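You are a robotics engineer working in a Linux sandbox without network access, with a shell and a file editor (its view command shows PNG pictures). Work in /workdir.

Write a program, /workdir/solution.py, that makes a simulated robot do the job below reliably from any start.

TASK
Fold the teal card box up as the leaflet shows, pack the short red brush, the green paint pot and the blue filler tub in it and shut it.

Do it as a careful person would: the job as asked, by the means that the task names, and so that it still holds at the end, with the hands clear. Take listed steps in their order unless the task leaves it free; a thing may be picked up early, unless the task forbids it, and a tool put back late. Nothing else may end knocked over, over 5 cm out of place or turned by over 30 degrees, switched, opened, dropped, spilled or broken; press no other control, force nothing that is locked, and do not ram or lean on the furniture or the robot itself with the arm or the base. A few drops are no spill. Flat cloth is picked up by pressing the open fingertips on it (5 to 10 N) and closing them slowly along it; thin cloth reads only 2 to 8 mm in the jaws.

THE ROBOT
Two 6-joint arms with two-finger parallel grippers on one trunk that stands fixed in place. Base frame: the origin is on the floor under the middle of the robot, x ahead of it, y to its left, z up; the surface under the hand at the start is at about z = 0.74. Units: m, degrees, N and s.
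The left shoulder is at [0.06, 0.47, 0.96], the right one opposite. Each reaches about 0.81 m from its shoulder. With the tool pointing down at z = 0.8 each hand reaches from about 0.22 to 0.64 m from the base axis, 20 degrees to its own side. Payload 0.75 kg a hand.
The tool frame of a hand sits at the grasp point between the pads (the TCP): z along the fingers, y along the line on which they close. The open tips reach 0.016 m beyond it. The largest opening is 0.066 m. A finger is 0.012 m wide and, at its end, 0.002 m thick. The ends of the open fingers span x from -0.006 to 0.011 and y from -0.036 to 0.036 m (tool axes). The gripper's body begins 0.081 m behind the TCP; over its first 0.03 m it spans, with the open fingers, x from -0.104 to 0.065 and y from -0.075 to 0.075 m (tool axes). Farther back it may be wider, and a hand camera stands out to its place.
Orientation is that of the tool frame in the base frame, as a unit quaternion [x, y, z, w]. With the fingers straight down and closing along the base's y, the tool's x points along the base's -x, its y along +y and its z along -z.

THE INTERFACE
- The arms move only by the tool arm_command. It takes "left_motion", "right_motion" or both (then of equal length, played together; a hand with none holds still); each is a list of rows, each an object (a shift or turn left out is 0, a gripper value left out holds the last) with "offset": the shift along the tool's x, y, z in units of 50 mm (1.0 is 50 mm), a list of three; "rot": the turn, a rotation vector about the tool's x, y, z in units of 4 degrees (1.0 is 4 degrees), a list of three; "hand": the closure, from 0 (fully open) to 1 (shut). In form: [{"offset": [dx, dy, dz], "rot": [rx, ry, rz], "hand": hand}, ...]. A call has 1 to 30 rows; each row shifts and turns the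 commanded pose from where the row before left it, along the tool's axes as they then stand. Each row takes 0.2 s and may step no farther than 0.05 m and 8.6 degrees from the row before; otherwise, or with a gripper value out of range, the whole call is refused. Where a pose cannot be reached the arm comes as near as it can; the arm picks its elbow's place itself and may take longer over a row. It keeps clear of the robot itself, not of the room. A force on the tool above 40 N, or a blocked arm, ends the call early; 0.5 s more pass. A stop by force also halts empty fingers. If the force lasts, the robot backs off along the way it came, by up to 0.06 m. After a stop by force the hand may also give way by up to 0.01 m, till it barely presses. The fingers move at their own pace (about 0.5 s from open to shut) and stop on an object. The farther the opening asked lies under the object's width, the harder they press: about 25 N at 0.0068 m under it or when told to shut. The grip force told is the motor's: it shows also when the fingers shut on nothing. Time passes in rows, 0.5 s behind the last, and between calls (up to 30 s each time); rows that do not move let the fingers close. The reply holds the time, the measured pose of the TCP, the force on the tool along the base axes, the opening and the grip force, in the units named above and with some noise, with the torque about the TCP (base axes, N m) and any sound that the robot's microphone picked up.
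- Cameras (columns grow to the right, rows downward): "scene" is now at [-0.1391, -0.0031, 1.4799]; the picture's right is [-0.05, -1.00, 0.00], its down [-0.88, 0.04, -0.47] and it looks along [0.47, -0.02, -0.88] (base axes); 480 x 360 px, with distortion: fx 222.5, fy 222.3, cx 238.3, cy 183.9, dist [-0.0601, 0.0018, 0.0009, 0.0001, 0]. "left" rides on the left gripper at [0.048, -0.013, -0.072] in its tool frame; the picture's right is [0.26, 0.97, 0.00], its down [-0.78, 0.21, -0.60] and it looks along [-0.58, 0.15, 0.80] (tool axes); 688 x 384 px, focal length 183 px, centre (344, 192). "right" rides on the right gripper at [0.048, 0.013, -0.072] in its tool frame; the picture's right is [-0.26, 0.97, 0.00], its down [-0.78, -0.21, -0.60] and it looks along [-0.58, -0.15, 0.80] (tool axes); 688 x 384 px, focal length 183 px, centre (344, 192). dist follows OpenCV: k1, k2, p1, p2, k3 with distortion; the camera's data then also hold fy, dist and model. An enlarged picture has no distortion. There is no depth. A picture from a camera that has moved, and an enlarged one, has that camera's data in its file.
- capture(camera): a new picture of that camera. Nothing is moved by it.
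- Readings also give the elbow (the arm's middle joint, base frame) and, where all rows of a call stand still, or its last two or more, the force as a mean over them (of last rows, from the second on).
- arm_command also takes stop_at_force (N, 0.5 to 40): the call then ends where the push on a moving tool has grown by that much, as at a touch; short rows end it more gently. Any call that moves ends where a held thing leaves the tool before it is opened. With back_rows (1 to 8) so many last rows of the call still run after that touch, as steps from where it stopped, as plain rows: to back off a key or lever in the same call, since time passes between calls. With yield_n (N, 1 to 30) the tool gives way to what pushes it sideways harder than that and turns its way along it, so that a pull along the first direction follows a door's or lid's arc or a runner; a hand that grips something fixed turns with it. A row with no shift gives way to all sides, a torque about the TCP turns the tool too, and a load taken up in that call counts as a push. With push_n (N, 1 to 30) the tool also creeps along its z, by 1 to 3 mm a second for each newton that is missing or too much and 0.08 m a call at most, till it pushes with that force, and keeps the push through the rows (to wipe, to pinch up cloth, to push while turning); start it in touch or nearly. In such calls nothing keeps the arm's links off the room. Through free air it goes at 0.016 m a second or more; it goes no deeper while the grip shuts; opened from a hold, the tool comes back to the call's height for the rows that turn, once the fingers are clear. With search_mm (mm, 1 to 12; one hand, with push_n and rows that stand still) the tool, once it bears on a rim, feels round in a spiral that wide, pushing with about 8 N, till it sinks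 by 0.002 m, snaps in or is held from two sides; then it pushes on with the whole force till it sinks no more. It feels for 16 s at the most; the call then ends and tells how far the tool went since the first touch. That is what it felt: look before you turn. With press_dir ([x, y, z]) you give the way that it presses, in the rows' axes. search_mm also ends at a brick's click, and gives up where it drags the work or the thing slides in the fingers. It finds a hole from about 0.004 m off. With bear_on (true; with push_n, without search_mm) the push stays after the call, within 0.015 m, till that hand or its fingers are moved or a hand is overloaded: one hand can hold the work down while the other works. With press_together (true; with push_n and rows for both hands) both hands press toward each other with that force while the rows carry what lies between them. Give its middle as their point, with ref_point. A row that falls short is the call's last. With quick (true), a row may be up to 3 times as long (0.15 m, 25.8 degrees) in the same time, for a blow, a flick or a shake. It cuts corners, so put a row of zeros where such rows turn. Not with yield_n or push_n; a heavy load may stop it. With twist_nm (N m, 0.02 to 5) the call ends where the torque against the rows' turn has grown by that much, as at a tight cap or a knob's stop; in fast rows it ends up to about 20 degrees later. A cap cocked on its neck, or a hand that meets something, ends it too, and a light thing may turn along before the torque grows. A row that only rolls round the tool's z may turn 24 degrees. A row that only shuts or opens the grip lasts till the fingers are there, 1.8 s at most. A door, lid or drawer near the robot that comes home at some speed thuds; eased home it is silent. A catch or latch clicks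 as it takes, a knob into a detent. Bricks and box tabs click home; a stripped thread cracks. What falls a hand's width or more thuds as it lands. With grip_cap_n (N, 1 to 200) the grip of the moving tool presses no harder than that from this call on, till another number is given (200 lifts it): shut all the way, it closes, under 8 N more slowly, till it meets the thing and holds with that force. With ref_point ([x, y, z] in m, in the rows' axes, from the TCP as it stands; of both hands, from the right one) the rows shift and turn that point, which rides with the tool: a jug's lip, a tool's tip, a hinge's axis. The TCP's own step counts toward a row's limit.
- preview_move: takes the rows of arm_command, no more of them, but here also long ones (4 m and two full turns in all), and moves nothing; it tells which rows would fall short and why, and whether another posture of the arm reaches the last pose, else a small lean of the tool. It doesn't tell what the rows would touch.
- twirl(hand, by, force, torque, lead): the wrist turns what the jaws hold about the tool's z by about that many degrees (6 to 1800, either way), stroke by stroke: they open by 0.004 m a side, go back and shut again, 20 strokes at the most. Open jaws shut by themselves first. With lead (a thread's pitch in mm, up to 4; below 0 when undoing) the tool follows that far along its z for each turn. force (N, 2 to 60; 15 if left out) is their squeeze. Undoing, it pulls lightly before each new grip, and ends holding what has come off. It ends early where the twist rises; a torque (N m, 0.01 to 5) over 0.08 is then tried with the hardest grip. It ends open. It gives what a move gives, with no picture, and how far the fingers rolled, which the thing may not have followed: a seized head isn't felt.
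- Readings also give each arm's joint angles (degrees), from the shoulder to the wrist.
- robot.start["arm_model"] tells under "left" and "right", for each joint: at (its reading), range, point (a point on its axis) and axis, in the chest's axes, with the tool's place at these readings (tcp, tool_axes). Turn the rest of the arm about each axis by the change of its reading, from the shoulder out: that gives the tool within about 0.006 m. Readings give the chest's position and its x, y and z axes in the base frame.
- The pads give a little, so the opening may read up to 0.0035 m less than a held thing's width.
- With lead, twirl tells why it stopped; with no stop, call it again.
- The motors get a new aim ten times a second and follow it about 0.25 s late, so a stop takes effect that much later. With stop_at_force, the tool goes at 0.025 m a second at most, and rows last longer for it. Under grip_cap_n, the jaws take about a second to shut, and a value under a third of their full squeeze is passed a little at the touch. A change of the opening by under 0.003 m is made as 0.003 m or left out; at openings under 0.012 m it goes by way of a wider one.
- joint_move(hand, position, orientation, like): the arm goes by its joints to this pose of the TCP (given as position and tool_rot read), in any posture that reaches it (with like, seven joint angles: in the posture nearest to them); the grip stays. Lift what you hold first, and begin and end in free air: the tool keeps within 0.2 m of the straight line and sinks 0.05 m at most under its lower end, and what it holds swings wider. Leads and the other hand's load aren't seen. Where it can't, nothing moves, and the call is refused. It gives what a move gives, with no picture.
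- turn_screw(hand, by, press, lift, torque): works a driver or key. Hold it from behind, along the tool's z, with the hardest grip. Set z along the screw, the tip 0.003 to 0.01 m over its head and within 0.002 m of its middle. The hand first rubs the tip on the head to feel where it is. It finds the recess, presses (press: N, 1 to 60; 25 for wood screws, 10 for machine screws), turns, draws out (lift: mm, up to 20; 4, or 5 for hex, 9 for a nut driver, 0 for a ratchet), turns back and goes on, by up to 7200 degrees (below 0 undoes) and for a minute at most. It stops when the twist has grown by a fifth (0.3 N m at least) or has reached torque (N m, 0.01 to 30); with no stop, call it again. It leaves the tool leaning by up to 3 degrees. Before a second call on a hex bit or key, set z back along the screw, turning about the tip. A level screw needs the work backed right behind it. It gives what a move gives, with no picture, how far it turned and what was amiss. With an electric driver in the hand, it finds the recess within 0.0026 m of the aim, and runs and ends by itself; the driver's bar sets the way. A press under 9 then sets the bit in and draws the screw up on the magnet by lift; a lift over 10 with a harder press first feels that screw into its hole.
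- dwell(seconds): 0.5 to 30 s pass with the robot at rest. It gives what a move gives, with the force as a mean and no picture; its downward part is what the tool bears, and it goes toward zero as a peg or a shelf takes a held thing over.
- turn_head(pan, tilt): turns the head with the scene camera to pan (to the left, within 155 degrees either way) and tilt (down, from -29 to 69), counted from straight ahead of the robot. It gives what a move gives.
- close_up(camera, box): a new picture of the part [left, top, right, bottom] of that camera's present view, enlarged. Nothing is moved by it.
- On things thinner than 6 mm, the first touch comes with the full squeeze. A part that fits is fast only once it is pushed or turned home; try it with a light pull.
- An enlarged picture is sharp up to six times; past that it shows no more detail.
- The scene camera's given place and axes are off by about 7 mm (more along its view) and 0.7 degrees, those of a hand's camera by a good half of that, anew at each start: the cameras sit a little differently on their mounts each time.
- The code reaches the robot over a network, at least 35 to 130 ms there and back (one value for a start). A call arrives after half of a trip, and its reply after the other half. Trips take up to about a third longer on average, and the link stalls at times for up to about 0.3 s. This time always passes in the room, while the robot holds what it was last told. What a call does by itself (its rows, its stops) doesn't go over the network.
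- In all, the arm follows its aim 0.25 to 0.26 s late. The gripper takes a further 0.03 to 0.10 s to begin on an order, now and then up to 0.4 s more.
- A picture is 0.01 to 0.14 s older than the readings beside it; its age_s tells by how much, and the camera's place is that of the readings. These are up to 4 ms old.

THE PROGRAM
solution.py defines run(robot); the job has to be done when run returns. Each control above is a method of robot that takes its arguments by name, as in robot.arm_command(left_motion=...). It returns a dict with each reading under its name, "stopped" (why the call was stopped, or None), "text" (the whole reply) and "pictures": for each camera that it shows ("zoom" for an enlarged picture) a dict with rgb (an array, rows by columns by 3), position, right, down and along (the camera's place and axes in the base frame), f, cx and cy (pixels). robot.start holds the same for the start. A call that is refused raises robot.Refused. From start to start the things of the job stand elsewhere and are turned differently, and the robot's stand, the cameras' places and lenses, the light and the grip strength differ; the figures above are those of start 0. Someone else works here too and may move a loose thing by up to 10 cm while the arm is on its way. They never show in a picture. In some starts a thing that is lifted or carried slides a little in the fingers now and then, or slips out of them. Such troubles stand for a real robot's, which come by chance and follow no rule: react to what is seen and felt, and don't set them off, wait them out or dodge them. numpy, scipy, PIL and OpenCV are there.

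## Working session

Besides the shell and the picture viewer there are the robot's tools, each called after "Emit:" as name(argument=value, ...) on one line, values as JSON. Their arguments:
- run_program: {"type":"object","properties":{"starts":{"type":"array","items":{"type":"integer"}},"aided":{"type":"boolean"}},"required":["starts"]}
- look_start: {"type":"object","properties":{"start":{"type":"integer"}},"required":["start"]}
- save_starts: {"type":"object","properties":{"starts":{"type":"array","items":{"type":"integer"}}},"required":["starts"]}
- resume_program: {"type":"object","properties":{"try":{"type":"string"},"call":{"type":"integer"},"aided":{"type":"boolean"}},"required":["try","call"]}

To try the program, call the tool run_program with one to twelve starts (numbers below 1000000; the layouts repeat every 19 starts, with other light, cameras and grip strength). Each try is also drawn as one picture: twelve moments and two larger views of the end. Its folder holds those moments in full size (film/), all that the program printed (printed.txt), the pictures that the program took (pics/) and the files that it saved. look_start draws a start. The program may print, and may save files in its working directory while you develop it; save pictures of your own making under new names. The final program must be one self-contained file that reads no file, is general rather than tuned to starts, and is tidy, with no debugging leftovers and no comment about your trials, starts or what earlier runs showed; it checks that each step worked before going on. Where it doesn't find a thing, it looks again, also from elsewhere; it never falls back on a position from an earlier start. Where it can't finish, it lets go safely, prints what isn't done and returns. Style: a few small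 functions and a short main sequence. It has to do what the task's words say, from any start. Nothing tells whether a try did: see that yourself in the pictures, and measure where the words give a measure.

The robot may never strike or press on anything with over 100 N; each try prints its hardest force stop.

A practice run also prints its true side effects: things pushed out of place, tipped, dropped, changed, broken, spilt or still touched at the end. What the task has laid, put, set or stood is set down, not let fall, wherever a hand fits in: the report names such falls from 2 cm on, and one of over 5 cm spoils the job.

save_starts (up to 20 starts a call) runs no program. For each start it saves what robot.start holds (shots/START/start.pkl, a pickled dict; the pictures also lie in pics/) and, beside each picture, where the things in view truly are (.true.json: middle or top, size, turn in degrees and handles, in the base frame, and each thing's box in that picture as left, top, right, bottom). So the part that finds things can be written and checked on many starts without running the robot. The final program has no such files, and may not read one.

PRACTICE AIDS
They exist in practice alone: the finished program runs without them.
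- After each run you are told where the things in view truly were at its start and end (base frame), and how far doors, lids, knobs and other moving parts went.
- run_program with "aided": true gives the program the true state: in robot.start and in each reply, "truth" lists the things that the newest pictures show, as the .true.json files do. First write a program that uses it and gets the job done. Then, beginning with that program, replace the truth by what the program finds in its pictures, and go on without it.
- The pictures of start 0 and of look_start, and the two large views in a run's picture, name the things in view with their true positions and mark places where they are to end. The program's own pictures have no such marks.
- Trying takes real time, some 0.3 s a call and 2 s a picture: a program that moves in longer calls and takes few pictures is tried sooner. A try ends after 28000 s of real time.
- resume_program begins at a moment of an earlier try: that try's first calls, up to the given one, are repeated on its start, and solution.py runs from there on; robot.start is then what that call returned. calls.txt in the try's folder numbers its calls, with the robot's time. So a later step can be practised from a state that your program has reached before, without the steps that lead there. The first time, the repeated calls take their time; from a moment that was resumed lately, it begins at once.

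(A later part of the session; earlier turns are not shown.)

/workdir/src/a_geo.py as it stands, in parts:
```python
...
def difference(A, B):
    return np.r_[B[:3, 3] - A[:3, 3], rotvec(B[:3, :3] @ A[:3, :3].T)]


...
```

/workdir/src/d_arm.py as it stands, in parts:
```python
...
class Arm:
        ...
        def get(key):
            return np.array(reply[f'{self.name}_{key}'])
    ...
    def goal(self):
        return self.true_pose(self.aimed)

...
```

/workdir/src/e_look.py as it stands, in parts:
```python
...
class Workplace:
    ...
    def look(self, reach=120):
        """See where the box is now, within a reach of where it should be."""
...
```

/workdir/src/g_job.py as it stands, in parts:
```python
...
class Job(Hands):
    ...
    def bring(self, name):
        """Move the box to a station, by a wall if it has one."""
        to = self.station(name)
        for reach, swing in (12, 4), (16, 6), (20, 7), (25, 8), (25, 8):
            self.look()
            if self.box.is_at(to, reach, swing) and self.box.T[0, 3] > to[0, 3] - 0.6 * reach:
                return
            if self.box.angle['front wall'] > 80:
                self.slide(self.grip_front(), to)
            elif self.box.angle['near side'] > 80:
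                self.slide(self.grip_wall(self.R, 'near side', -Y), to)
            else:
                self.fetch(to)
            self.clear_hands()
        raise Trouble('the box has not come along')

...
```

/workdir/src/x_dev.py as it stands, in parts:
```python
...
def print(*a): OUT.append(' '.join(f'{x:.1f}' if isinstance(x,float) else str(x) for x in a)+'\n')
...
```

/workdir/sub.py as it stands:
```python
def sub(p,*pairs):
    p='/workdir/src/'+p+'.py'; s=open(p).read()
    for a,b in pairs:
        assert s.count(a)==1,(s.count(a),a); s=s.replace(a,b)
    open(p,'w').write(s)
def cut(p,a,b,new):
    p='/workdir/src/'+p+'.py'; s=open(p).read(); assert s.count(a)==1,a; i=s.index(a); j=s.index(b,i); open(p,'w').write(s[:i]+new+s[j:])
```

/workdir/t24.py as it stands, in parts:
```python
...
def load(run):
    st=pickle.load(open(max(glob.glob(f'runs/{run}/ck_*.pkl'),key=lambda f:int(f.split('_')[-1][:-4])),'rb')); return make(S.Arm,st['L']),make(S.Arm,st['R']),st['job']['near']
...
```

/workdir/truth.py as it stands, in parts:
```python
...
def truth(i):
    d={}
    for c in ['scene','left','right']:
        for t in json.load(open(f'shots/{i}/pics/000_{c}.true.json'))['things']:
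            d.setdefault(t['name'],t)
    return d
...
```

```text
truly, at the start (base frame, m): teal card box middle [0.342, -0.238, 0.741], turned 147.0 degrees; short red brush middle [0.292, 0.065, 0.748], turned 132.0 degrees; teal card box inside top [0.341, -0.239, 0.743], turned 147.0 degrees; green paint pot middle [0.444, 0.054, 0.757], turned 99.0 degrees; blue filler tub middle [0.436, 0.201, 0.754], turned -65.0 degrees; teal card box right side middle [0.25, -0.179, 0.741], turned to 0.0 degrees (shut 90.0, open 0.0); teal card box right front ear middle [0.311, -0.085, 0.741], turned to -0.0 degrees (shut 90.0, open 0.0); teal card box front wall middle [0.401, -0.146, 0.741], turned to -0.0 degrees (shut 90.0, open 0.0); teal card box wall top middle [0.415, -0.125, 0.741], turned to -0.0 degrees (shut 90.0, open 0.0); teal card box inner wall middle [0.429, -0.103, 0.741], turned to 0.0 degrees (shut 90.0, open 0.0); teal card box right back ear middle [0.191, -0.27, 0.741], turned to 0.0 degrees (shut 90.0, open 0.0); teal card box back wall middle [0.282, -0.33, 0.741], turned to -0.0 degrees (shut 90.0, open 0.0); teal card box left side middle [0.433, -0.297, 0.741], turned to 0.0 degrees (shut 90.0, open 0.0); teal card box left front ear middle [0.494, -0.204, 0.741], turned to -0.0 degrees (shut 90.0, open 0.0); leaflet middle [0.644, 0.006, 0.873], turned -85.0 degrees; teal card box left back ear middle [0.374, -0.388, 0.741], turned to 0.0 degrees (shut 90.0, open 0.0)
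truly, at the end (base frame, m): teal card box middle [0.334, -0.004, 0.741], turned 172.0 degrees; teal card box inside top [0.333, -0.006, 0.743], turned 172.0 degrees; green paint pot middle [0.302, 0.011, 0.76], turned 91.0 degrees; leaflet middle [0.626, -0.53, 0.873], turned 90.0 degrees; teal card box back wall middle [0.322, -0.09, 0.764], turned to 90.5 degrees (shut 90.0, open 0.0); teal card box wall top middle [0.345, 0.078, 0.787], turned to 82.3 degrees (shut 90.0, open 0.0); teal card box front wall middle [0.345, 0.082, 0.764], turned to 89.4 degrees (shut 90.0, open 0.0); teal card box right back ear middle [0.262, -0.079, 0.764], turned to 90.0 degrees (shut 90.0, open 0.0); teal card box inner wall middle [0.344, 0.075, 0.765], turned to 96.7 degrees (shut 90.0, open 0.0); teal card box lid flap middle [0.344, 0.071, 0.764], turned to 89.4 degrees (shut 90.0, open 0.0); teal card box lid middle [0.333, -0.009, 0.784], turned to 91.0 degrees (shut 90.0, open 0.0)
truly, parts that move: teal card box right side turns from 90 (shut) to 0 (open) degrees: 0 at the start, 0 to 147.9 on the way, 88.9 at the end; teal card box right front ear turns from 90 (shut) to 0 (open) degrees: -0 at the start, -33.6 to 150.5 on the way, 89.6 at the end; teal card box front wall turns from 90 (shut) to 0 (open) degrees: -0 at the start, -0.1 to 90.5 on the way, 89.4 at the end; teal card box wall top turns from 90 (shut) to 0 (open) degrees: -0 at the start, -0 to 98.5 on the way, 82.3 at the end; teal card box inner wall turns from 90 (shut) to 0 (open) degrees: 0 at the start, 0 to 108.5 on the way, 96.7 at the end; teal card box right back ear turns from 90 (shut) to 0 (open) degrees: 0 at the start, -33.5 to 151 on the way, 90 at the end; teal card box back wall turns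 from 90 (shut) to 0 (open) degrees: -0 at the start, -0.4 to 90.6 on the way, 90.5 at the end; teal card box left side turns from 90 (shut) to 0 (open) degrees: 0 at the start, 0 to 151.7 on the way, 89.2 at the end
The box is folded, packed and shut.

start 226: the program ran to its end; ended at 971 s after 476 calls; force stops 0; side effects: none; picture: runs/072_start226/film.png
truly, at the start (base frame, m): teal card box middle [0.345, -0.006, 0.741], turned 164.0 degrees; short red brush middle [0.398, 0.197, 0.749], turned -150.0 degrees; teal card box inside top [0.345, -0.008, 0.743], turned 164.0 degrees; green paint pot middle [0.378, 0.315, 0.757], turned 104.0 degrees; blue filler tub middle [0.299, 0.372, 0.754], turned -104.0 degrees; teal card box right side middle [0.24, 0.023, 0.741], turned to 0.0 degrees (shut 90.0, open 0.0); teal card box right back ear middle [0.211, -0.081, 0.741], turned to 0.0 degrees (shut 90.0, open 0.0); teal card box back wall middle [0.316, -0.111, 0.741], turned to -0.0 degrees (shut 90.0, open 0.0); teal card box right front ear middle [0.27, 0.131, 0.741], turned to 0.0 degrees (shut 90.0, open 0.0); teal card box front wall middle [0.375, 0.099, 0.741], turned to -0.0 degrees (shut 90.0, open 0.0); teal card box wall top middle [0.382, 0.124, 0.741], turned to -0.0 degrees (shut 90.0, open 0.0); teal card box left side middle [0.451, -0.036, 0.741], turned to 0.0 degrees (shut 90.0, open 0.0); teal card box inner wall middle [0.389, 0.149, 0.741], turned to -0.0 degrees (shut 90.0, open 0.0); teal card box left back ear middle [0.421, -0.14, 0.741], turned to 0.0 degrees (shut 90.0, open 0.0); teal card box right lid wing middle [0.192, -0.188, 0.741], turned to 0.0 degrees (shut 90.0, open 0.0); teal card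 box lid middle [0.288, -0.212, 0.741], turned to -0.0 degrees (shut 90.0, open 0.0)
truly, at the end (base frame, m): teal card box middle [0.342, -0.011, 0.741], turned 169.0 degrees; teal card box inside top [0.341, -0.012, 0.743], turned 169.0 degrees; green paint pot middle [0.31, 0.012, 0.76], turned 91.0 degrees; leaflet middle [0.583, -0.331, 0.873], turned 89.0 degrees; leaflet middle [0.593, 0.241, 0.873], turned -86.0 degrees; teal card box back wall middle [0.325, -0.095, 0.764], turned to 90.5 degrees (shut 90.0, open 0.0); teal card box right back ear middle [0.265, -0.08, 0.764], turned to 90.1 degrees (shut 90.0, open 0.0); teal card box wall top middle [0.358, 0.071, 0.787], turned to 82.8 degrees (shut 90.0, open 0.0); teal card box front wall middle [0.358, 0.075, 0.764], turned to 89.4 degrees (shut 90.0, open 0.0); teal card box inner wall middle [0.357, 0.068, 0.765], turned to 96.2 degrees (shut 90.0, open 0.0); teal card box lid flap middle [0.356, 0.064, 0.762], turned to 88.6 degrees (shut 90.0, open 0.0); teal card box lid middle [0.341, -0.015, 0.783], turned to 91.8 degrees (shut 90.0, open 0.0); teal card box left lid wing middle [0.422, -0.029, 0.766], turned to 87.6 degrees (shut 90.0, open 0.0); teal card box left side middle [0.426, -0.027, 0.764], turned to 89.9 degrees (shut 90.0, open 0.0)
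truly, parts that move: teal card box right side turns from 90 (shut) to 0 (open) degrees: 0 at the start, 0 to 151.1 on the way, 89.8 at the end; teal card box right back ear turns from 90 (shut) to 0 (open) degrees: 0 at the start, -46.4 to 149.9 on the way, 90.1 at the end; teal card box back wall turns from 90 (shut) to 0 (open) degrees: -0 at the start, -0.4 to 90.6 on the way, 90.5 at the end; teal card box right front ear turns from 90 (shut) to 0 (open) degrees: 0 at the start, -46.5 to 151.7 on the way, 89.6 at the end; teal card box front wall turns from 90 (shut) to 0 (open) degrees: -0 at the start, -0 to 90.5 on the way, 89.4 at the end; teal card box wall top turns from 90 (shut) to 0 (open) degrees: -0 at the start, -0 to 98.2 on the way, 82.8 at the end; teal card box left side turns from 90 (shut) to 0 (open) degrees: 0 at the start, 0 to 152.2 on the way, 89.9 at the end; teal card box inner wall turns from 90 (shut) to 0 (open) degrees: -0 at the start, -0 to 109.3 on the way, 96.2 at the end
The box is folded, packed and shut.

start 227: the program ran to its end; ended at 990 s after 477 calls; force stops 0; side effects: none; picture: runs/072_start227/film.png
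truly, at the start (base frame, m): teal card box middle [0.347, -0.2, 0.741], turned -166.0 degrees; short red brush middle [0.348, 0.285, 0.748], turned -93.0 degrees; teal card box inside top [0.348, -0.201, 0.743], turned -166.0 degrees; green paint pot middle [0.447, 0.266, 0.757], turned 2.0 degrees; blue filler tub middle [0.388, 0.102, 0.754], turned 6.0 degrees; teal card box left front ear middle [0.427, -0.065, 0.741], turned to -0.0 degrees (shut 90.0, open 0.0); teal card box left side middle [0.453, -0.174, 0.741], turned to 0.0 degrees (shut 90.0, open 0.0); teal card box front wall middle [0.322, -0.093, 0.741], turned to -0.0 degrees (shut 90.0, open 0.0); teal card box wall top middle [0.315, -0.068, 0.741], turned to -0.0 degrees (shut 90.0, open 0.0); teal card box inner wall middle [0.309, -0.044, 0.741], turned to 0.0 degrees (shut 90.0, open 0.0); teal card box left back ear middle [0.479, -0.28, 0.741], turned to 0.0 degrees (shut 90.0, open 0.0); teal card box right front ear middle [0.215, -0.117, 0.741], turned to -0.0 degrees (shut 90.0, open 0.0); teal card box back wall middle [0.373, -0.306, 0.741], turned to -0.0 degrees (shut 90.0, open 0.0); teal card box right side middle [0.241, -0.225, 0.741], turned to 0.0 degrees (shut 90.0, open 0.0); teal card box right back ear middle [0.267, -0.331, 0.741], turned to 0.0 degrees (shut 90.0, open 0.0); leaflet middle [0.633, 0.082, 0.873], turned -88.0 degrees
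truly, at the end (base frame, m): teal card box middle [0.336, 0.003, 0.741], turned 175.0 degrees; teal card box inside top [0.335, 0.001, 0.743], turned 175.0 degrees; green paint pot middle [0.3, 0.026, 0.76], turned -5.0 degrees; leaflet middle [0.626, -0.43, 0.873], turned 90.0 degrees; teal card box wall top middle [0.343, 0.086, 0.787], turned to 82.3 degrees (shut 90.0, open 0.0); teal card box back wall middle [0.328, -0.083, 0.764], turned to 90.5 degrees (shut 90.0, open 0.0); teal card box front wall middle [0.343, 0.089, 0.764], turned to 89.4 degrees (shut 90.0, open 0.0); teal card box inner wall middle [0.342, 0.082, 0.765], turned to 96.7 degrees (shut 90.0, open 0.0); teal card box right back ear middle [0.267, -0.075, 0.764], turned to 90.0 degrees (shut 90.0, open 0.0); teal card box lid flap middle [0.342, 0.079, 0.763], turned to 89.0 degrees (shut 90.0, open 0.0); teal card box lid middle [0.335, -0.002, 0.784], turned to 91.4 degrees (shut 90.0, open 0.0)
truly, parts that move: teal card box left front ear turns from 90 (shut) to 0 (open) degrees: -0 at the start, -34.4 to 145.7 on the way, 89.6 at the end; teal card box left side turns from 90 (shut) to 0 (open) degrees: 0 at the start, 0 to 148.1 on the way, 89.3 at the end; teal card box front wall turns from 90 (shut) to 0 (open) degrees: -0 at the start, -0.1 to 90.6 on the way, 89.4 at the end; teal card box wall top turns from 90 (shut) to 0 (open) degrees: -0 at the start, -0 to 98.5 on the way, 82.3 at the end; teal card box inner wall turns from 90 (shut) to 0 (open) degrees: 0 at the start, 0 to 104.6 on the way, 96.7 at the end; teal card box left back ear turns from 90 (shut) to 0 (open) degrees: 0 at the start, -34.3 to 151 on the way, 90 at the end; teal card box right front ear turns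 from 90 (shut) to 0 (open) degrees: -0 at the start, -35.5 to 149.1 on the way, 89.6 at the end; teal card box back wall turns from 90 (shut) to 0 (open) degrees: -0 at the start, -0.4 to 90.6 on the way, 90.5 at the end
The box is folded, packed and shut.

start 228: the program ran to its end; ended at 971 s after 471 calls; force stops 0; side effects: none; picture: runs/072_start228/film.png
truly, at the start (base frame, m): teal card box middle [0.324, -0.05, 0.741], turned -160.0 degrees; short red brush middle [0.38, 0.311, 0.748], turned -38.0 degrees; teal card box inside top [0.325, -0.051, 0.743], turned -160.0 degrees; green paint pot middle [0.413, 0.16, 0.757], turned 0.0 degrees; blue filler tub middle [0.491, 0.271, 0.754], turned 42.0 degrees; teal card box back wall middle [0.362, -0.152, 0.741], turned to 0.0 degrees (shut 90.0, open 0.0); teal card box left side middle [0.427, -0.012, 0.741], turned to 0.0 degrees (shut 90.0, open 0.0); teal card box left back ear middle [0.464, -0.114, 0.742], turned to 0.0 degrees (shut 90.0, open 0.0); teal card box right side middle [0.222, -0.087, 0.741], turned to 0.0 degrees (shut 90.0, open 0.0); teal card box front wall middle [0.287, 0.053, 0.742], turned to 0.0 degrees (shut 90.0, open 0.0); teal card box right back ear middle [0.259, -0.189, 0.741], turned to 0.0 degrees (shut 90.0, open 0.0); teal card box wall top middle [0.278, 0.077, 0.742], turned to -0.0 degrees (shut 90.0, open 0.0); teal card box left front ear middle [0.388, 0.093, 0.742], turned to -0.0 degrees (shut 90.0, open 0.0); teal card box lid middle [0.398, -0.25, 0.742], turned to 0.0 degrees (shut 90.0, open 0.0); teal card box inner wall middle [0.269, 0.101, 0.742], turned to -0.0 degrees (shut 90.0, open 0.0); teal card box left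 lid wing middle [0.492, -0.219, 0.742], turned to 0.0 degrees (shut 90.0, open 0.0)
truly, at the end (base frame, m): teal card box middle [0.358, -0.015, 0.741], turned 167.0 degrees; short red brush middle [0.342, -0.058, 0.751], turned -14.0 degrees; teal card box inside top [0.358, -0.017, 0.743], turned 167.0 degrees; green paint pot middle [0.323, 0.005, 0.76], turned -12.0 degrees; blue filler tub middle [0.392, -0.011, 0.757], turned 30.0 degrees; leaflet middle [0.626, -0.38, 0.873], turned 90.0 degrees; teal card box back wall middle [0.339, -0.099, 0.764], turned to 90.5 degrees (shut 90.0, open 0.0); teal card box right back ear middle [0.28, -0.082, 0.764], turned to 90.0 degrees (shut 90.0, open 0.0); teal card box wall top middle [0.377, 0.066, 0.787], turned to 83.6 degrees (shut 90.0, open 0.0); teal card box front wall middle [0.378, 0.069, 0.764], turned to 89.4 degrees (shut 90.0, open 0.0); teal card box inner wall middle [0.376, 0.062, 0.765], turned to 95.4 degrees (shut 90.0, open 0.0); teal card box lid flap middle [0.375, 0.059, 0.762], turned to 88.6 degrees (shut 90.0, open 0.0); teal card box lid middle [0.357, -0.02, 0.783], turned to 91.8 degrees (shut 90.0, open 0.0); teal card box left lid wing middle [0.438, -0.036, 0.766], turned to 87.6 degrees (shut 90.0, open 0.0); teal card box left side middle [0.443, -0.035, 0.764], turned to 89.5 degrees (shut 90.0, open 0.0)
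truly, parts that move: teal card box back wall turns from 90 (shut) to 0 (open) degrees: 0 at the start, -0.4 to 90.6 on the way, 90.5 at the end; teal card box left side turns from 90 (shut) to 0 (open) degrees: 0 at the start, 0 to 148.5 on the way, 89.5 at the end; teal card box left back ear turns from 90 (shut) to 0 (open) degrees: 0 at the start, -36 to 149.4 on the way, 90 at the end; teal card box right side turns from 90 (shut) to 0 (open) degrees: 0 at the start, 0 to 150.8 on the way, 89.6 at the end; teal card box front wall turns from 90 (shut) to 0 (open) degrees: 0 at the start, -0.1 to 90.5 on the way, 89.4 at the end; teal card box right back ear turns from 90 (shut) to 0 (open) degrees: 0 at the start, -45.1 to 149.5 on the way, 90 at the end; teal card box wall top turns from 90 (shut) to 0 (open) degrees: -0 at the start, -0 to 98.5 on the way, 83.6 at the end; teal card box left front ear turns from 90 (shut) to 0 (open) degrees: -0 at the start, -36.1 to 146.7 on the way, 89.6 at the end
The box is folded, packed and shut.

start 229: the program ran to its end; ended at 1017 s after 497 calls; force stops 0; side effects: none; picture: runs/072_start229/film.png
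truly, at the start (base frame, m): teal card box middle [0.436, -0.287, 0.741], turned 176.0 degrees; short red brush middle [0.428, 0.09, 0.748], turned -137.0 degrees; teal card box inside top [0.436, -0.289, 0.743], turned 176.0 degrees; green paint pot middle [0.549, -0.044, 0.757], turned 83.0 degrees; blue filler tub middle [0.458, -0.015, 0.754], turned -176.0 degrees; teal card box back wall middle [0.428, -0.396, 0.741], turned to -0.0 degrees (shut 90.0, open 0.0); teal card box lid middle [0.421, -0.5, 0.741], turned to 0.0 degrees (shut 90.0, open 0.0); teal card box right back ear middle [0.32, -0.388, 0.741], turned to 0.0 degrees (shut 90.0, open 0.0); teal card box right lid wing middle [0.322, -0.496, 0.741], turned to 0.0 degrees (shut 90.0, open 0.0); teal card box left back ear middle [0.537, -0.403, 0.741], turned to 0.0 degrees (shut 90.0, open 0.0); teal card box left lid wing middle [0.52, -0.509, 0.741], turned to 0.0 degrees (shut 90.0, open 0.0); teal card box right side middle [0.327, -0.28, 0.741], turned to 0.0 degrees (shut 90.0, open 0.0); teal card box lid flap middle [0.415, -0.599, 0.741], turned to 0.0 degrees (shut 90.0, open 0.0); teal card box left side middle [0.545, -0.294, 0.741], turned to 0.0 degrees (shut 90.0, open 0.0); leaflet middle [0.676, -0.53, 0.873], turned 90.0 degrees; teal card box right front ear middle [0.335, -0.168, 0.741], turned to -0.0 degrees (shut 90.0, open 0.0)
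truly, at the end (base frame, m): teal card box middle [0.325, 0.01, 0.741], turned 174.0 degrees; teal card box inside top [0.325, 0.008, 0.743], turned 174.0 degrees; green paint pot middle [0.286, 0.026, 0.76], turned 115.0 degrees; teal card box wall top middle [0.334, 0.093, 0.787], turned to 82.7 degrees (shut 90.0, open 0.0); teal card box front wall middle [0.334, 0.096, 0.764], turned to 89.4 degrees (shut 90.0, open 0.0); teal card box inner wall middle [0.333, 0.089, 0.765], turned to 96.3 degrees (shut 90.0, open 0.0); teal card box lid flap middle [0.333, 0.086, 0.763], turned to 89.0 degrees (shut 90.0, open 0.0); teal card box back wall middle [0.316, -0.076, 0.764], turned to 90.5 degrees (shut 90.0, open 0.0); teal card box right back ear middle [0.255, -0.067, 0.764], turned to 90.0 degrees (shut 90.0, open 0.0); leaflet middle [0.676, -0.53, 0.873], turned 90.0 degrees; teal card box right side middle [0.239, 0.019, 0.764], turned to 89.3 degrees (shut 90.0, open 0.0); teal card box right lid wing middle [0.242, 0.016, 0.766], turned to 87.5 degrees (shut 90.0, open 0.0); teal card box lid middle [0.324, 0.005, 0.784], turned to 91.3 degrees (shut 90.0, open 0.0)
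truly, parts that move: teal card box back wall turns from 90 (shut) to 0 (open) degrees: -0 at the start, -0.4 to 90.6 on the way, 90.5 at the end; teal card box lid turns from 90 (shut) to 0 (open) degrees: 0 at the start, -0.6 to 91.3 on the way, 91.3 at the end; teal card box right back ear turns from 90 (shut) to 0 (open) degrees: 0 at the start, -31.7 to 149.5 on the way, 90 at the end; teal card box right lid wing turns from 90 (shut) to 0 (open) degrees: 0 at the start, 0 to 116.2 on the way, 87.5 at the end; teal card box left back ear turns from 90 (shut) to 0 (open) degrees: 0 at the start, -69.6 to 152.4 on the way, 90.1 at the end; teal card box left lid wing turns from 90 (shut) to 0 (open) degrees: 0 at the start, 0 to 114.2 on the way, 87.6 at the end; teal card box right side turns from 90 (shut) to 0 (open) degrees: 0 at the start, 0 to 147.5 on the way, 89.3 at the end; teal card box lid flap turns from 90 (shut) to 0 (open) degrees: 0 at the start, 0 to 144.9 on the way, 89 at the end
The box is folded, packed and shut.

start 230: the program ran to its end; ended at 1003 s after 497 calls; force stops 0; side effects: none; picture: runs/072_start230/film.png
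truly, at the start (base frame, m): teal card box middle [0.371, -0.213, 0.741], turned -176.0 degrees; short red brush middle [0.313, 0.047, 0.748], turned -13.0 degrees; teal card box inside top [0.371, -0.214, 0.743], turned -176.0 degrees; green paint pot middle [0.49, -0.018, 0.757], turned 178.0 degrees; blue filler tub middle [0.442, 0.051, 0.754], turned -75.0 degrees; teal card box front wall middle [0.364, -0.104, 0.741], turned to -0.0 degrees (shut 90.0, open 0.0); teal card box right side middle [0.262, -0.22, 0.741], turned to 0.0 degrees (shut 90.0, open 0.0); teal card box left side middle [0.48, -0.205, 0.741], turned to 0.0 degrees (shut 90.0, open 0.0); teal card box wall top middle [0.362, -0.078, 0.741], turned to -0.0 degrees (shut 90.0, open 0.0); teal card box inner wall middle [0.36, -0.052, 0.741], turned to 0.0 degrees (shut 90.0, open 0.0); teal card box back wall middle [0.379, -0.322, 0.741], turned to -0.0 degrees (shut 90.0, open 0.0); teal card box right front ear middle [0.255, -0.109, 0.741], turned to -0.0 degrees (shut 90.0, open 0.0); teal card box left front ear middle [0.472, -0.094, 0.741], turned to -0.0 degrees (shut 90.0, open 0.0); teal card box right back ear middle [0.27, -0.329, 0.741], turned to 0.0 degrees (shut 90.0, open 0.0); teal card box left back ear middle [0.487, -0.314, 0.741], turned to 0.0 degrees (shut 90.0, open 0.0); leaflet middle [0.651, 0.003, 0.873], turned -98.0 degrees
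truly, at the end (base frame, m): teal card box middle [0.335, -0.022, 0.741], turned 169.0 degrees; teal card box inside top [0.334, -0.023, 0.743], turned 169.0 degrees; green paint pot middle [0.302, 0.001, 0.76], turned -156.0 degrees; leaflet middle [0.626, -0.48, 0.873], turned 90.0 degrees; teal card box back wall middle [0.319, -0.106, 0.764], turned to 90.5 degrees (shut 90.0, open 0.0); teal card box wall top middle [0.35, 0.06, 0.787], turned to 83.2 degrees (shut 90.0, open 0.0); teal card box front wall middle [0.351, 0.064, 0.764], turned to 89.4 degrees (shut 90.0, open 0.0); teal card box inner wall middle [0.349, 0.057, 0.765], turned to 95.9 degrees (shut 90.0, open 0.0); teal card box lid flap middle [0.349, 0.053, 0.762], turned to 88.6 degrees (shut 90.0, open 0.0); teal card box lid middle [0.334, -0.026, 0.783], turned to 91.8 degrees (shut 90.0, open 0.0); teal card box left lid wing middle [0.415, -0.039, 0.766], turned to 87.6 degrees (shut 90.0, open 0.0); teal card box left side middle [0.42, -0.038, 0.764], turned to 89.8 degrees (shut 90.0, open 0.0)
truly, parts that move: teal card box front wall turns from 90 (shut) to 0 (open) degrees: -0 at the start, -0.1 to 90.5 on the way, 89.4 at the end; teal card box right side turns from 90 (shut) to 0 (open) degrees: 0 at the start, 0 to 146.4 on the way, 88.8 at the end; teal card box left side turns from 90 (shut) to 0 (open) degrees: 0 at the start, 0 to 159.5 on the way, 89.8 at the end; teal card box wall top turns from 90 (shut) to 0 (open) degrees: -0 at the start, -0 to 98.2 on the way, 83.2 at the end; teal card box inner wall turns from 90 (shut) to 0 (open) degrees: 0 at the start, 0 to 109 on the way, 95.9 at the end; teal card box back wall turns from 90 (shut) to 0 (open) degrees: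 -0 at the start, -0.7 to 90.6 on the way, 90.5 at the end; teal card box right front ear turns from 90 (shut) to 0 (open) degrees: -0 at the start, -27.9 to 147.3 on the way, 89.6 at the end; teal card box left front ear turns from 90 (shut) to 0 (open) degrees: -0 at the start, -74.6 to 148.3 on the way, 89.6 at the end
The box is folded, packed and shut.
```

```bash
cd /workdir && ls runs/072_start222; tail -62 runs/072_start222/calls.txt | cut -c1-150; python3 - <<'E'
import glob,os,cv2,numpy as np
fs=sorted(glob.glob('/workdir/runs/072_start222/pics/*.png'),key=lambda f:int(os.path.basename(f).split('_')[0]))
T=[]
for f in fs[-36:-12]:
    i=cv2.resize(cv2.imread(f),(280,210),interpolation=cv2.INTER_AREA); cv2.putText(i,os.path.basename(f),(4,16),0,.5,(0,255,255),1); T.append(i)
cv2.imwrite('/workdir/pics/m.png',np.vstack([np.hstack(T[i:i+6]) for i in range(0,len(T),6)]))
E
```

```text
calls.txt
film
film.png
pics
printed.txt
solution.py
378 771.2 s arm_command
379 774.6 s arm_command
380 774.7 s close_up
381 777.9 s arm_command
382 777.9 s close_up
383 780.9 s arm_command
384 784.3 s arm_command
385 785.9 s arm_command
386 787.7 s arm_command
387 789.3 s arm_command
388 795.9 s arm_command
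389 797.3 s arm_command
390 805.9 s dwell
391 809.7 s arm_command
392 811.7 s arm_command
393 815.1 s arm_command
394 815.2 s close_up
395 816.6 s close_up
396 817.4 s close_up
397 817.6 s close_up
398 819.7 s arm_command
399 819.8 s capture
400 821.4 s arm_command
401 823.0 s arm_command
402 828.0 s arm_command
403 828.1 s close_up
404 832.7 s arm_command
405 833.6 s arm_command
406 834.4 s arm_command
407 835.2 s arm_command
408 836.4 s arm_command
409 838.5 s arm_command
410 841.1 s arm_command
411 841.9 s joint_move
412 842.7 s joint_move
413 842.7 s close_up
414 843.0 s close_up
415 843.2 s close_up
416 843.4 s close_up
417 843.7 s close_up
418 843.9 s close_up
419 844.4 s close_up
420 844.6 s close_up
421 844.9 s close_up
422 845.1 s close_up
423 845.3 s close_up
424 845.5 s close_up
425 845.8 s close_up
426 846.0 s close_up
427 846.2 s close_up
428 846.5 s close_up
429 846.7 s close_up
430 846.9 s close_up
431 847.2 s close_up
432 847.4 s close_up
433 847.6 s close_up
434 847.9 s close_up
435 848.1 s close_up
436 848.4 s close_up
437 848.6 s close_up
438 848.8 s close_up
439 849.1 s close_up
```

View /workdir/pics/m.png

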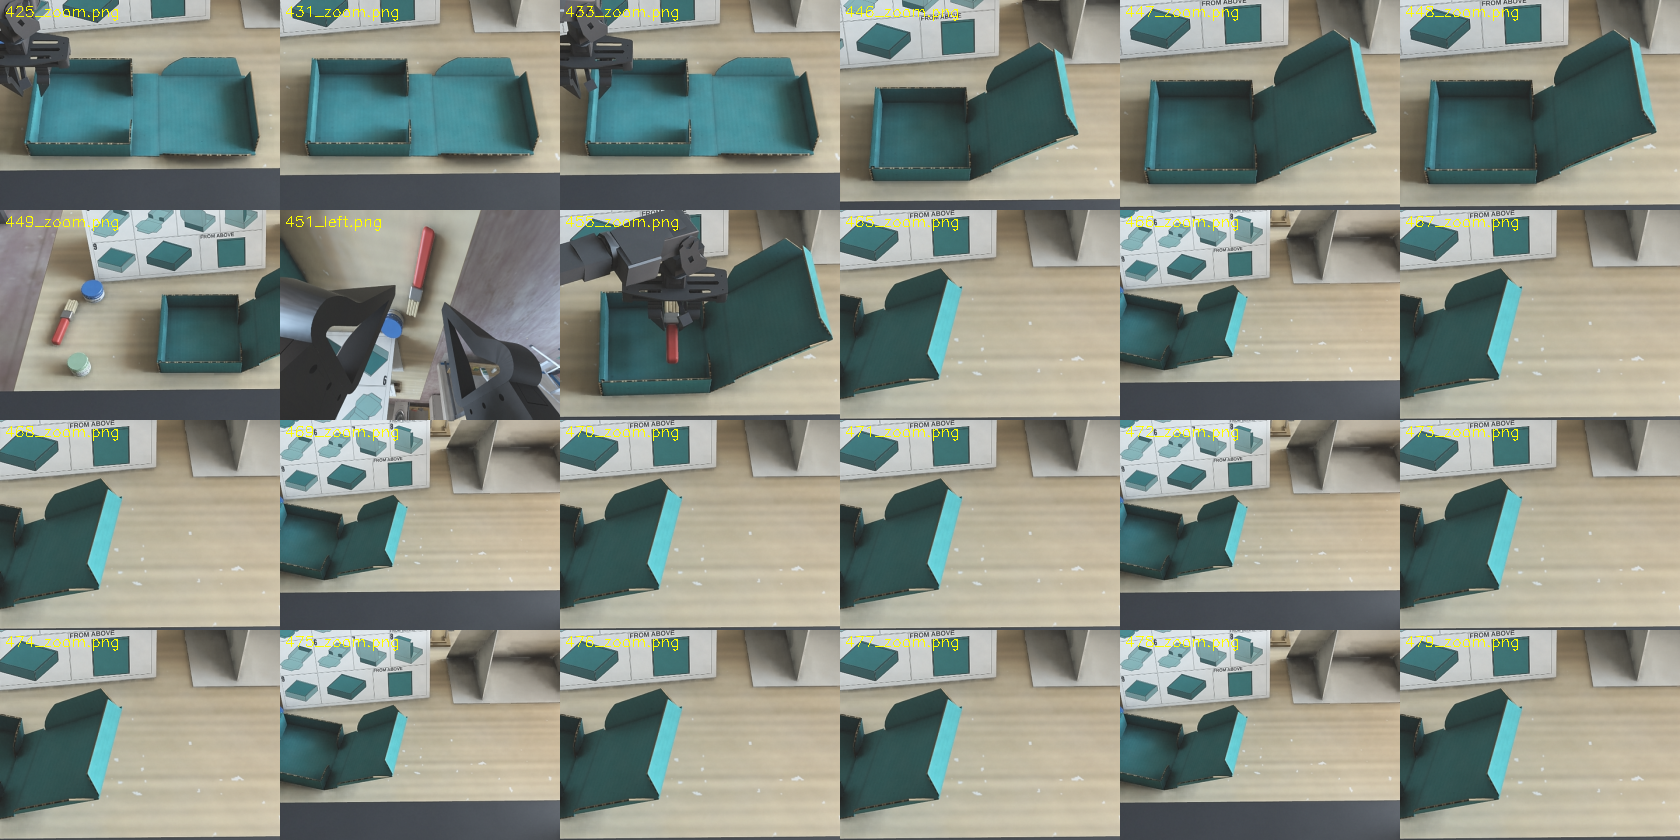

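```bash
cd /workdir && grep -n "self.look(\|\.look(" src/*.py | grep -v "look()" ; cat > e.py <<'E'
from sub import *
sub('f_ops',("""                self.look()
                end = start""","""                self.look()
                print('carried', self.robot.truth.get(ITEM[thing.name], {}).get('centre'), L.T[:3, 3], L.goal[:3, 3], difference(box, self.box.T)[[0, 1, 5]])  #dev
                end = start"""))
E
python3 e.py; ./mk 13
```

```text
(no output)
```

Emit:
run_program(starts=[222], aided=true)

```text
start 222: the program ran to its end; ended at 863 s after 433 calls; force stops 0; side effects: none; picture: runs/073_start222/film.png
truly, at the start (base frame, m): teal card box middle [0.373, -0.129, 0.741], turned 176.0 degrees; short red brush middle [0.351, 0.24, 0.748], turned -40.0 degrees; teal card box inside top [0.373, -0.13, 0.743], turned 176.0 degrees; green paint pot middle [0.451, 0.106, 0.757], turned -49.0 degrees; blue filler tub middle [0.454, 0.214, 0.754], turned 169.0 degrees; teal card box inner wall middle [0.383, 0.032, 0.741], turned to 0.0 degrees (shut 90.0, open 0.0); teal card box right side middle [0.264, -0.122, 0.741], turned to 0.0 degrees (shut 90.0, open 0.0); teal card box right front ear middle [0.271, -0.01, 0.741], turned to -0.0 degrees (shut 90.0, open 0.0); teal card box wall top middle [0.381, 0.006, 0.741], turned to -0.0 degrees (shut 90.0, open 0.0); teal card box front wall middle [0.379, -0.02, 0.741], turned to -0.0 degrees (shut 90.0, open 0.0); leaflet middle [0.628, 0.066, 0.873], turned -84.0 degrees; teal card box right back ear middle [0.257, -0.23, 0.741], turned to 0.0 degrees (shut 90.0, open 0.0); teal card box back wall middle [0.366, -0.238, 0.741], turned to -0.0 degrees (shut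 90.0, open 0.0); teal card box left front ear middle [0.488, -0.024, 0.741], turned to -0.0 degrees (shut 90.0, open 0.0); teal card box left side middle [0.482, -0.135, 0.741], turned to 0.0 degrees (shut 90.0, open 0.0); teal card box left back ear middle [0.475, -0.244, 0.741], turned to 0.0 degrees (shut 90.0, open 0.0)
truly, at the end (base frame, m): teal card box middle [0.348, 0.009, 0.741], turned 180.0 degrees; short red brush middle [0.344, -0.037, 0.751], turned 0.0 degrees; teal card box inside top [0.348, 0.007, 0.743], turned 180.0 degrees; green paint pot middle [0.273, 0.229, 0.757], turned -49.0 degrees; blue filler tub middle [0.474, 0.265, 0.754], turned 168.0 degrees; teal card box lid flap middle [0.347, -0.221, 0.894], turned to 86.1 degrees (shut 90.0, open 0.0); teal card box lid middle [0.348, -0.172, 0.826], turned to 0.1 degrees (shut 90.0, open 0.0); teal card box right lid wing middle [0.258, -0.163, 0.839], turned to 62.6 degrees (shut 90.0, open 0.0); teal card box left lid wing middle [0.438, -0.164, 0.839], turned to 61.2 degrees (shut 90.0, open 0.0); leaflet middle [0.626, -0.43, 0.873], turned 90.0 degrees; teal card box wall top middle [0.349, 0.093, 0.787], turned to 82.0 degrees (shut 90.0, open 0.0); teal card box front wall middle [0.349, 0.096, 0.764], turned to 89.4 degrees (shut 90.0, open 0.0); teal card box inner wall middle [0.349, 0.089, 0.765], turned to 97.0 degrees (shut 90.0, open 0.0); teal card box back wall middle [0.348, -0.094, 0.757], turned to 41.8 degrees (shut 90.0, open 0.0); teal card box right back ear middle [0.287, -0.074, 0.764], turned to 88.5 degrees (shut 90.0, open 0.0); teal card box left back ear middle [0.409, -0.075, 0.764], turned to 89.2 degrees (shut 90.0, open 0.0)
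truly, parts that move: teal card box inner wall turns from 90 (shut) to 0 (open) degrees: 0 at the start, 0 to 109.1 on the way, 97 at the end; teal card box right side turns from 90 (shut) to 0 (open) degrees: 0 at the start, 0 to 148.5 on the way, 88.9 at the end; teal card box right front ear turns from 90 (shut) to 0 (open) degrees: -0 at the start, -36.2 to 150.8 on the way, 89.6 at the end; teal card box wall top turns from 90 (shut) to 0 (open) degrees: -0 at the start, -0 to 98.4 on the way, 82 at the end; teal card box front wall turns from 90 (shut) to 0 (open) degrees: -0 at the start, -0.1 to 90.5 on the way, 89.4 at the end; teal card box right back ear turns from 90 (shut) to 0 (open) degrees: 0 at the start, -36.2 to 149.4 on the way, 88.5 at the end; teal card box back wall turns from 90 (shut) to 0 (open) degrees: -0 at the start, -0.4 to 41.8 on the way, 41.8 at the end; teal card box left front ear turns from 90 (shut) to 0 (open) degrees: -0 at the start, -40.5 to 146.4 on the way, 89.6 at the end
```

```bash
cd /workdir; sed -n '/== 13/,$p' runs/073_start222/out.txt | cut -c1-200; cat > t38.py <<'E'
import pickle,sys,glob,numpy as np
H={'short red brush':8.5,'blue filler tub':14,'green paint pot':17}
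R={k:[] for k in H}; M=[]
for r in sorted(glob.glob('runs/068_*')+glob.glob('runs/07[013]_*')):
    st,log=pickle.load(open(f'{r}/log.pkl','rb')); last=None
    for n,f,k,d in log:
        T={t['name']:t for t in d.get('truth',[]) or []}
        if d['tag'] in('13','14','15') and f=='close_up':
            b=T.get('teal card box front wall')
            if d['left_finger_gap']<0.06 and d['left_position'][1]<0.1:
                for name in H:
                    if name in T and T[name]['centre'][2]>0.775: R[name].append(round(T[name]['centre'][2]*1000-740-H[name]))
                if b and last is not None: M.append(round(np.linalg.norm(np.array(b['centre'])-last)*1000))
            if b: last=np.array(b['centre'])
for k,v in R.items(): print(k,sorted(v))
print(sorted(M))
E
python3 t38.py; python3 - <<'E'
import cv2,numpy as np
a=[cv2.imread(f'/workdir/runs/072_start222/pics/{n}_zoom.png') for n in (448,455)]
cv2.imwrite('/workdir/pics/m.png',np.hstack(a))
E
```

```text
== 13 packing the red brush t 838.2
hand sees red brush [ 1.7 -1.8 -3.4] yaw 1.3 nod 0.0
[419] . grip box [348.6   9.4  -0.2] [ 0.1  0.  -0.3]  | gap 22.8 err [ 0.3 -1.  -0.9] F [-3.  2.  8.]
carried [0.344, -0.036, 0.802] [348.4 -31.9 795.8] [349.6 -34.4 797.8] [ 0.1 -0.  -0.1]
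[426] . down box [348.5   9.2  -0.1] [ 0.   0.1 -0.3]  | gap 22.8 err [-0.5  1.3 -1.5] F [-1.  2.  7.]
end t 862.5 calls 433Traceback (most recent call last):
  File "/workdir/t38.py", line 10, in <module>
    if d['left_finger_gap']<0.06 and d['left_position'][1]<0.1:
       ~^^^^^^^^^^^^^^^^^^^
KeyError: 'left_finger_gap'
```

View /workdir/pics/m.png

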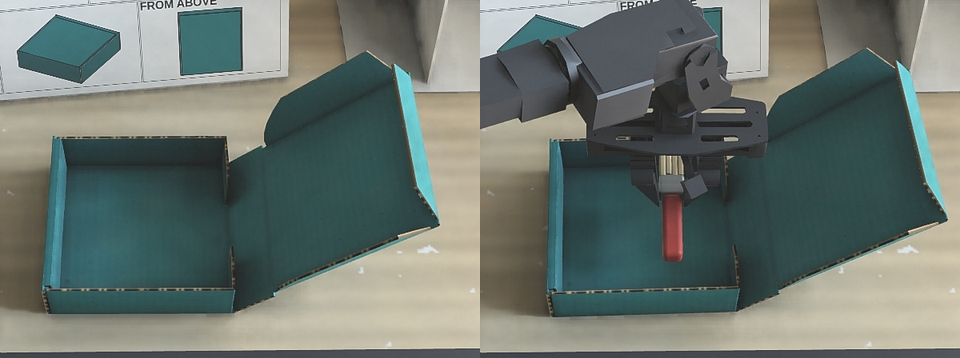

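```bash
cd /workdir && cat > t38.py <<'E'
import pickle,sys,glob,numpy as np
H={'short red brush':8.5,'blue filler tub':14,'green paint pot':17}
R={k:[] for k in H}; M=[]
for r in sorted(glob.glob('runs/068_*')+glob.glob('runs/07[013]_*')):
    st,log=pickle.load(open(f'{r}/log.pkl','rb')); last=None; gap=1
    for n,f,k,d in log:
        T={t['name']:t for t in d.get('truth',[]) or []}; gap=d.get('left_finger_gap',gap)
        if d['tag'] in('13','14','15') and f=='close_up':
            b=T.get('teal card box front wall')
            if gap<0.06:
                for name in H:
                    if name in T and T[name]['centre'][2]>0.775: R[name].append(round(T[name]['centre'][2]*1000-740-H[name]))
                if b and last is not None: M.append(round(np.linalg.norm(np.array(b['centre'])-last)*1000))
            if b: last=np.array(b['centre'])
for k,v in R.items(): print(k,sorted(v))
print(sorted(M))
E
python3 t38.py; grep -h -A12 "== 13" runs/071_start213/out.txt | cut -c1-170;  grep -h -A8 "== 15" runs/068_start157/out.txt | cut -c1-170
```

```text
short red brush [48, 48, 50, 52, 52, 54, 54, 54, 54, 54, 54, 54, 54, 54, 54, 54, 54, 54, 54, 54, 54, 54, 54, 56, 56, 56, 56]
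blue filler tub [50, 51, 52, 52, 52, 52, 52, 52, 52, 53, 53, 53, 54, 54, 54, 54, 54, 54, 54, 54, 55, 55, 57, 58]
green paint pot [51, 52, 52, 52, 52, 52, 53, 53, 53, 53, 53, 53, 53, 53, 54, 54, 54, 54, 54, 54, 54, 55, 56, 56]
[0, 0, 0, 0, 0, 0, 0, 0, 0, 0, 0, 0, 0, 0, 0, 0, 0, 0, 0, 0, 0, 0, 0, 0, 0, 0, 0, 0, 0, 0, 0, 0, 0, 0, 0, 0, 0, 0, 0, 0, 0, 0, 0, 0, 0, 0, 0, 0, 0, 0, 0, 0, 0, 0, 0, 0, 0, 0, 0, 0, 0, 0, 0, 0, 0, 0, 0, 0, 0, 0, 0, 0, 0, 0, 0, 0, 0, 0, 0, 0, 0, 0, 0, 0, 0, 0, 0, 0, 0, 0, 0, 0, 0, 0, 0, 0, 0, 0, 0, 0, 0, 0, 0, 0, 0, 0, 0, 0, 0, 0, 0, 0, 0, 0, 0, 0, 0, 0, 0, 0, 0, 0, 0, 0, 0, 0, 0, 0, 0, 0, 0, 0, 0, 0, 0, 0, 0, 0, 0, 0, 0, 0, 0, 0, 0, 0, 0, 0, 0, 0, 0, 0, 0, 0, 0, 0, 0, 0, 0, 0, 0, 0, 0, 0, 0, 0, 0, 0, 0, 0, 0, 0, 0, 0, 0, 0, 0, 0, 0, 0, 0, 0, 0, 0, 0, 0, 0, 0, 0, 0, 0, 0, 0, 0, 0, 0, 0, 0, 0, 0, 0, 0, 0, 0, 0, 0, 0, 0, 0, 0, 0, 0, 0, 0, 0, 0, 0, 0, 0, 0, 0, 0, 0, 0, 0, 0, 0, 0, 0, 0, 0, 0, 0, 0, 0, 0, 0, 0, 0, 0, 0, 0, 0, 0, 1, 1, 2, 140, 143]
== 13 packing the red brush t 791.0
[389] look err [ 0.8 -5.6 -0.8] moved [-0.  0.  0.]
hand sees red brush [ 2.2 -0.5  0.3] yaw -25.9 nod 0.0
[394] . grip box [344.7  13.5  -0.2] [ 0.1  0.  -0.3]  | gap 22.8 err [ 0.2  2.  -0.1] F [-1. -1.  1.]
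[402] . down box [ 362.3 -129.8   -0.1] [-0.2  0.1  5.1]  | gap 22.8 err [3.  0.9 4.1] F [ -0.  -3. -11.]
[412] . gripped box [ 362.5 -131.5    0.1] [-0.   0.   5.1] F=90 | gap 8.3 err [-4.9  1.3 -3.2] F [ 1. -2.  1.]
hand sees red brush [ 1.8 -0.8 -0.3] yaw -22.7 nod 0.0
[421] . grip box [346.4  10.3  -0.3] [ 0.1  0.  -0.3]  | gap 21.8 err [-1.1  0.6  0.6] F [-2.  1.  3.]
[428] . down box [346.2  10.   -0.1] [-0.1  0.  -0.4]  | gap 21.8 err [-3.7  1.6 -0.9] F [-0. -0.  4.]
== 14 packing the blue tub t 855.5
hand sees blue tub [ 1.3 -3.7  0. ] yaw 0.0 nod 11.6
[439] . grip box [346.3   9.9  -0.5] [ 0.1 -0.2 -0.6]  | gap 48.1 err [-1.2  0.5  0.5] F [-5.  2.  3.]
[446] . down box [346.4   9.7  -0.1] [-0.1  0.  -0.4]  | gap 48.1 err [-1.1  1.3 -0.5] F [-1.  2.  4.]
```

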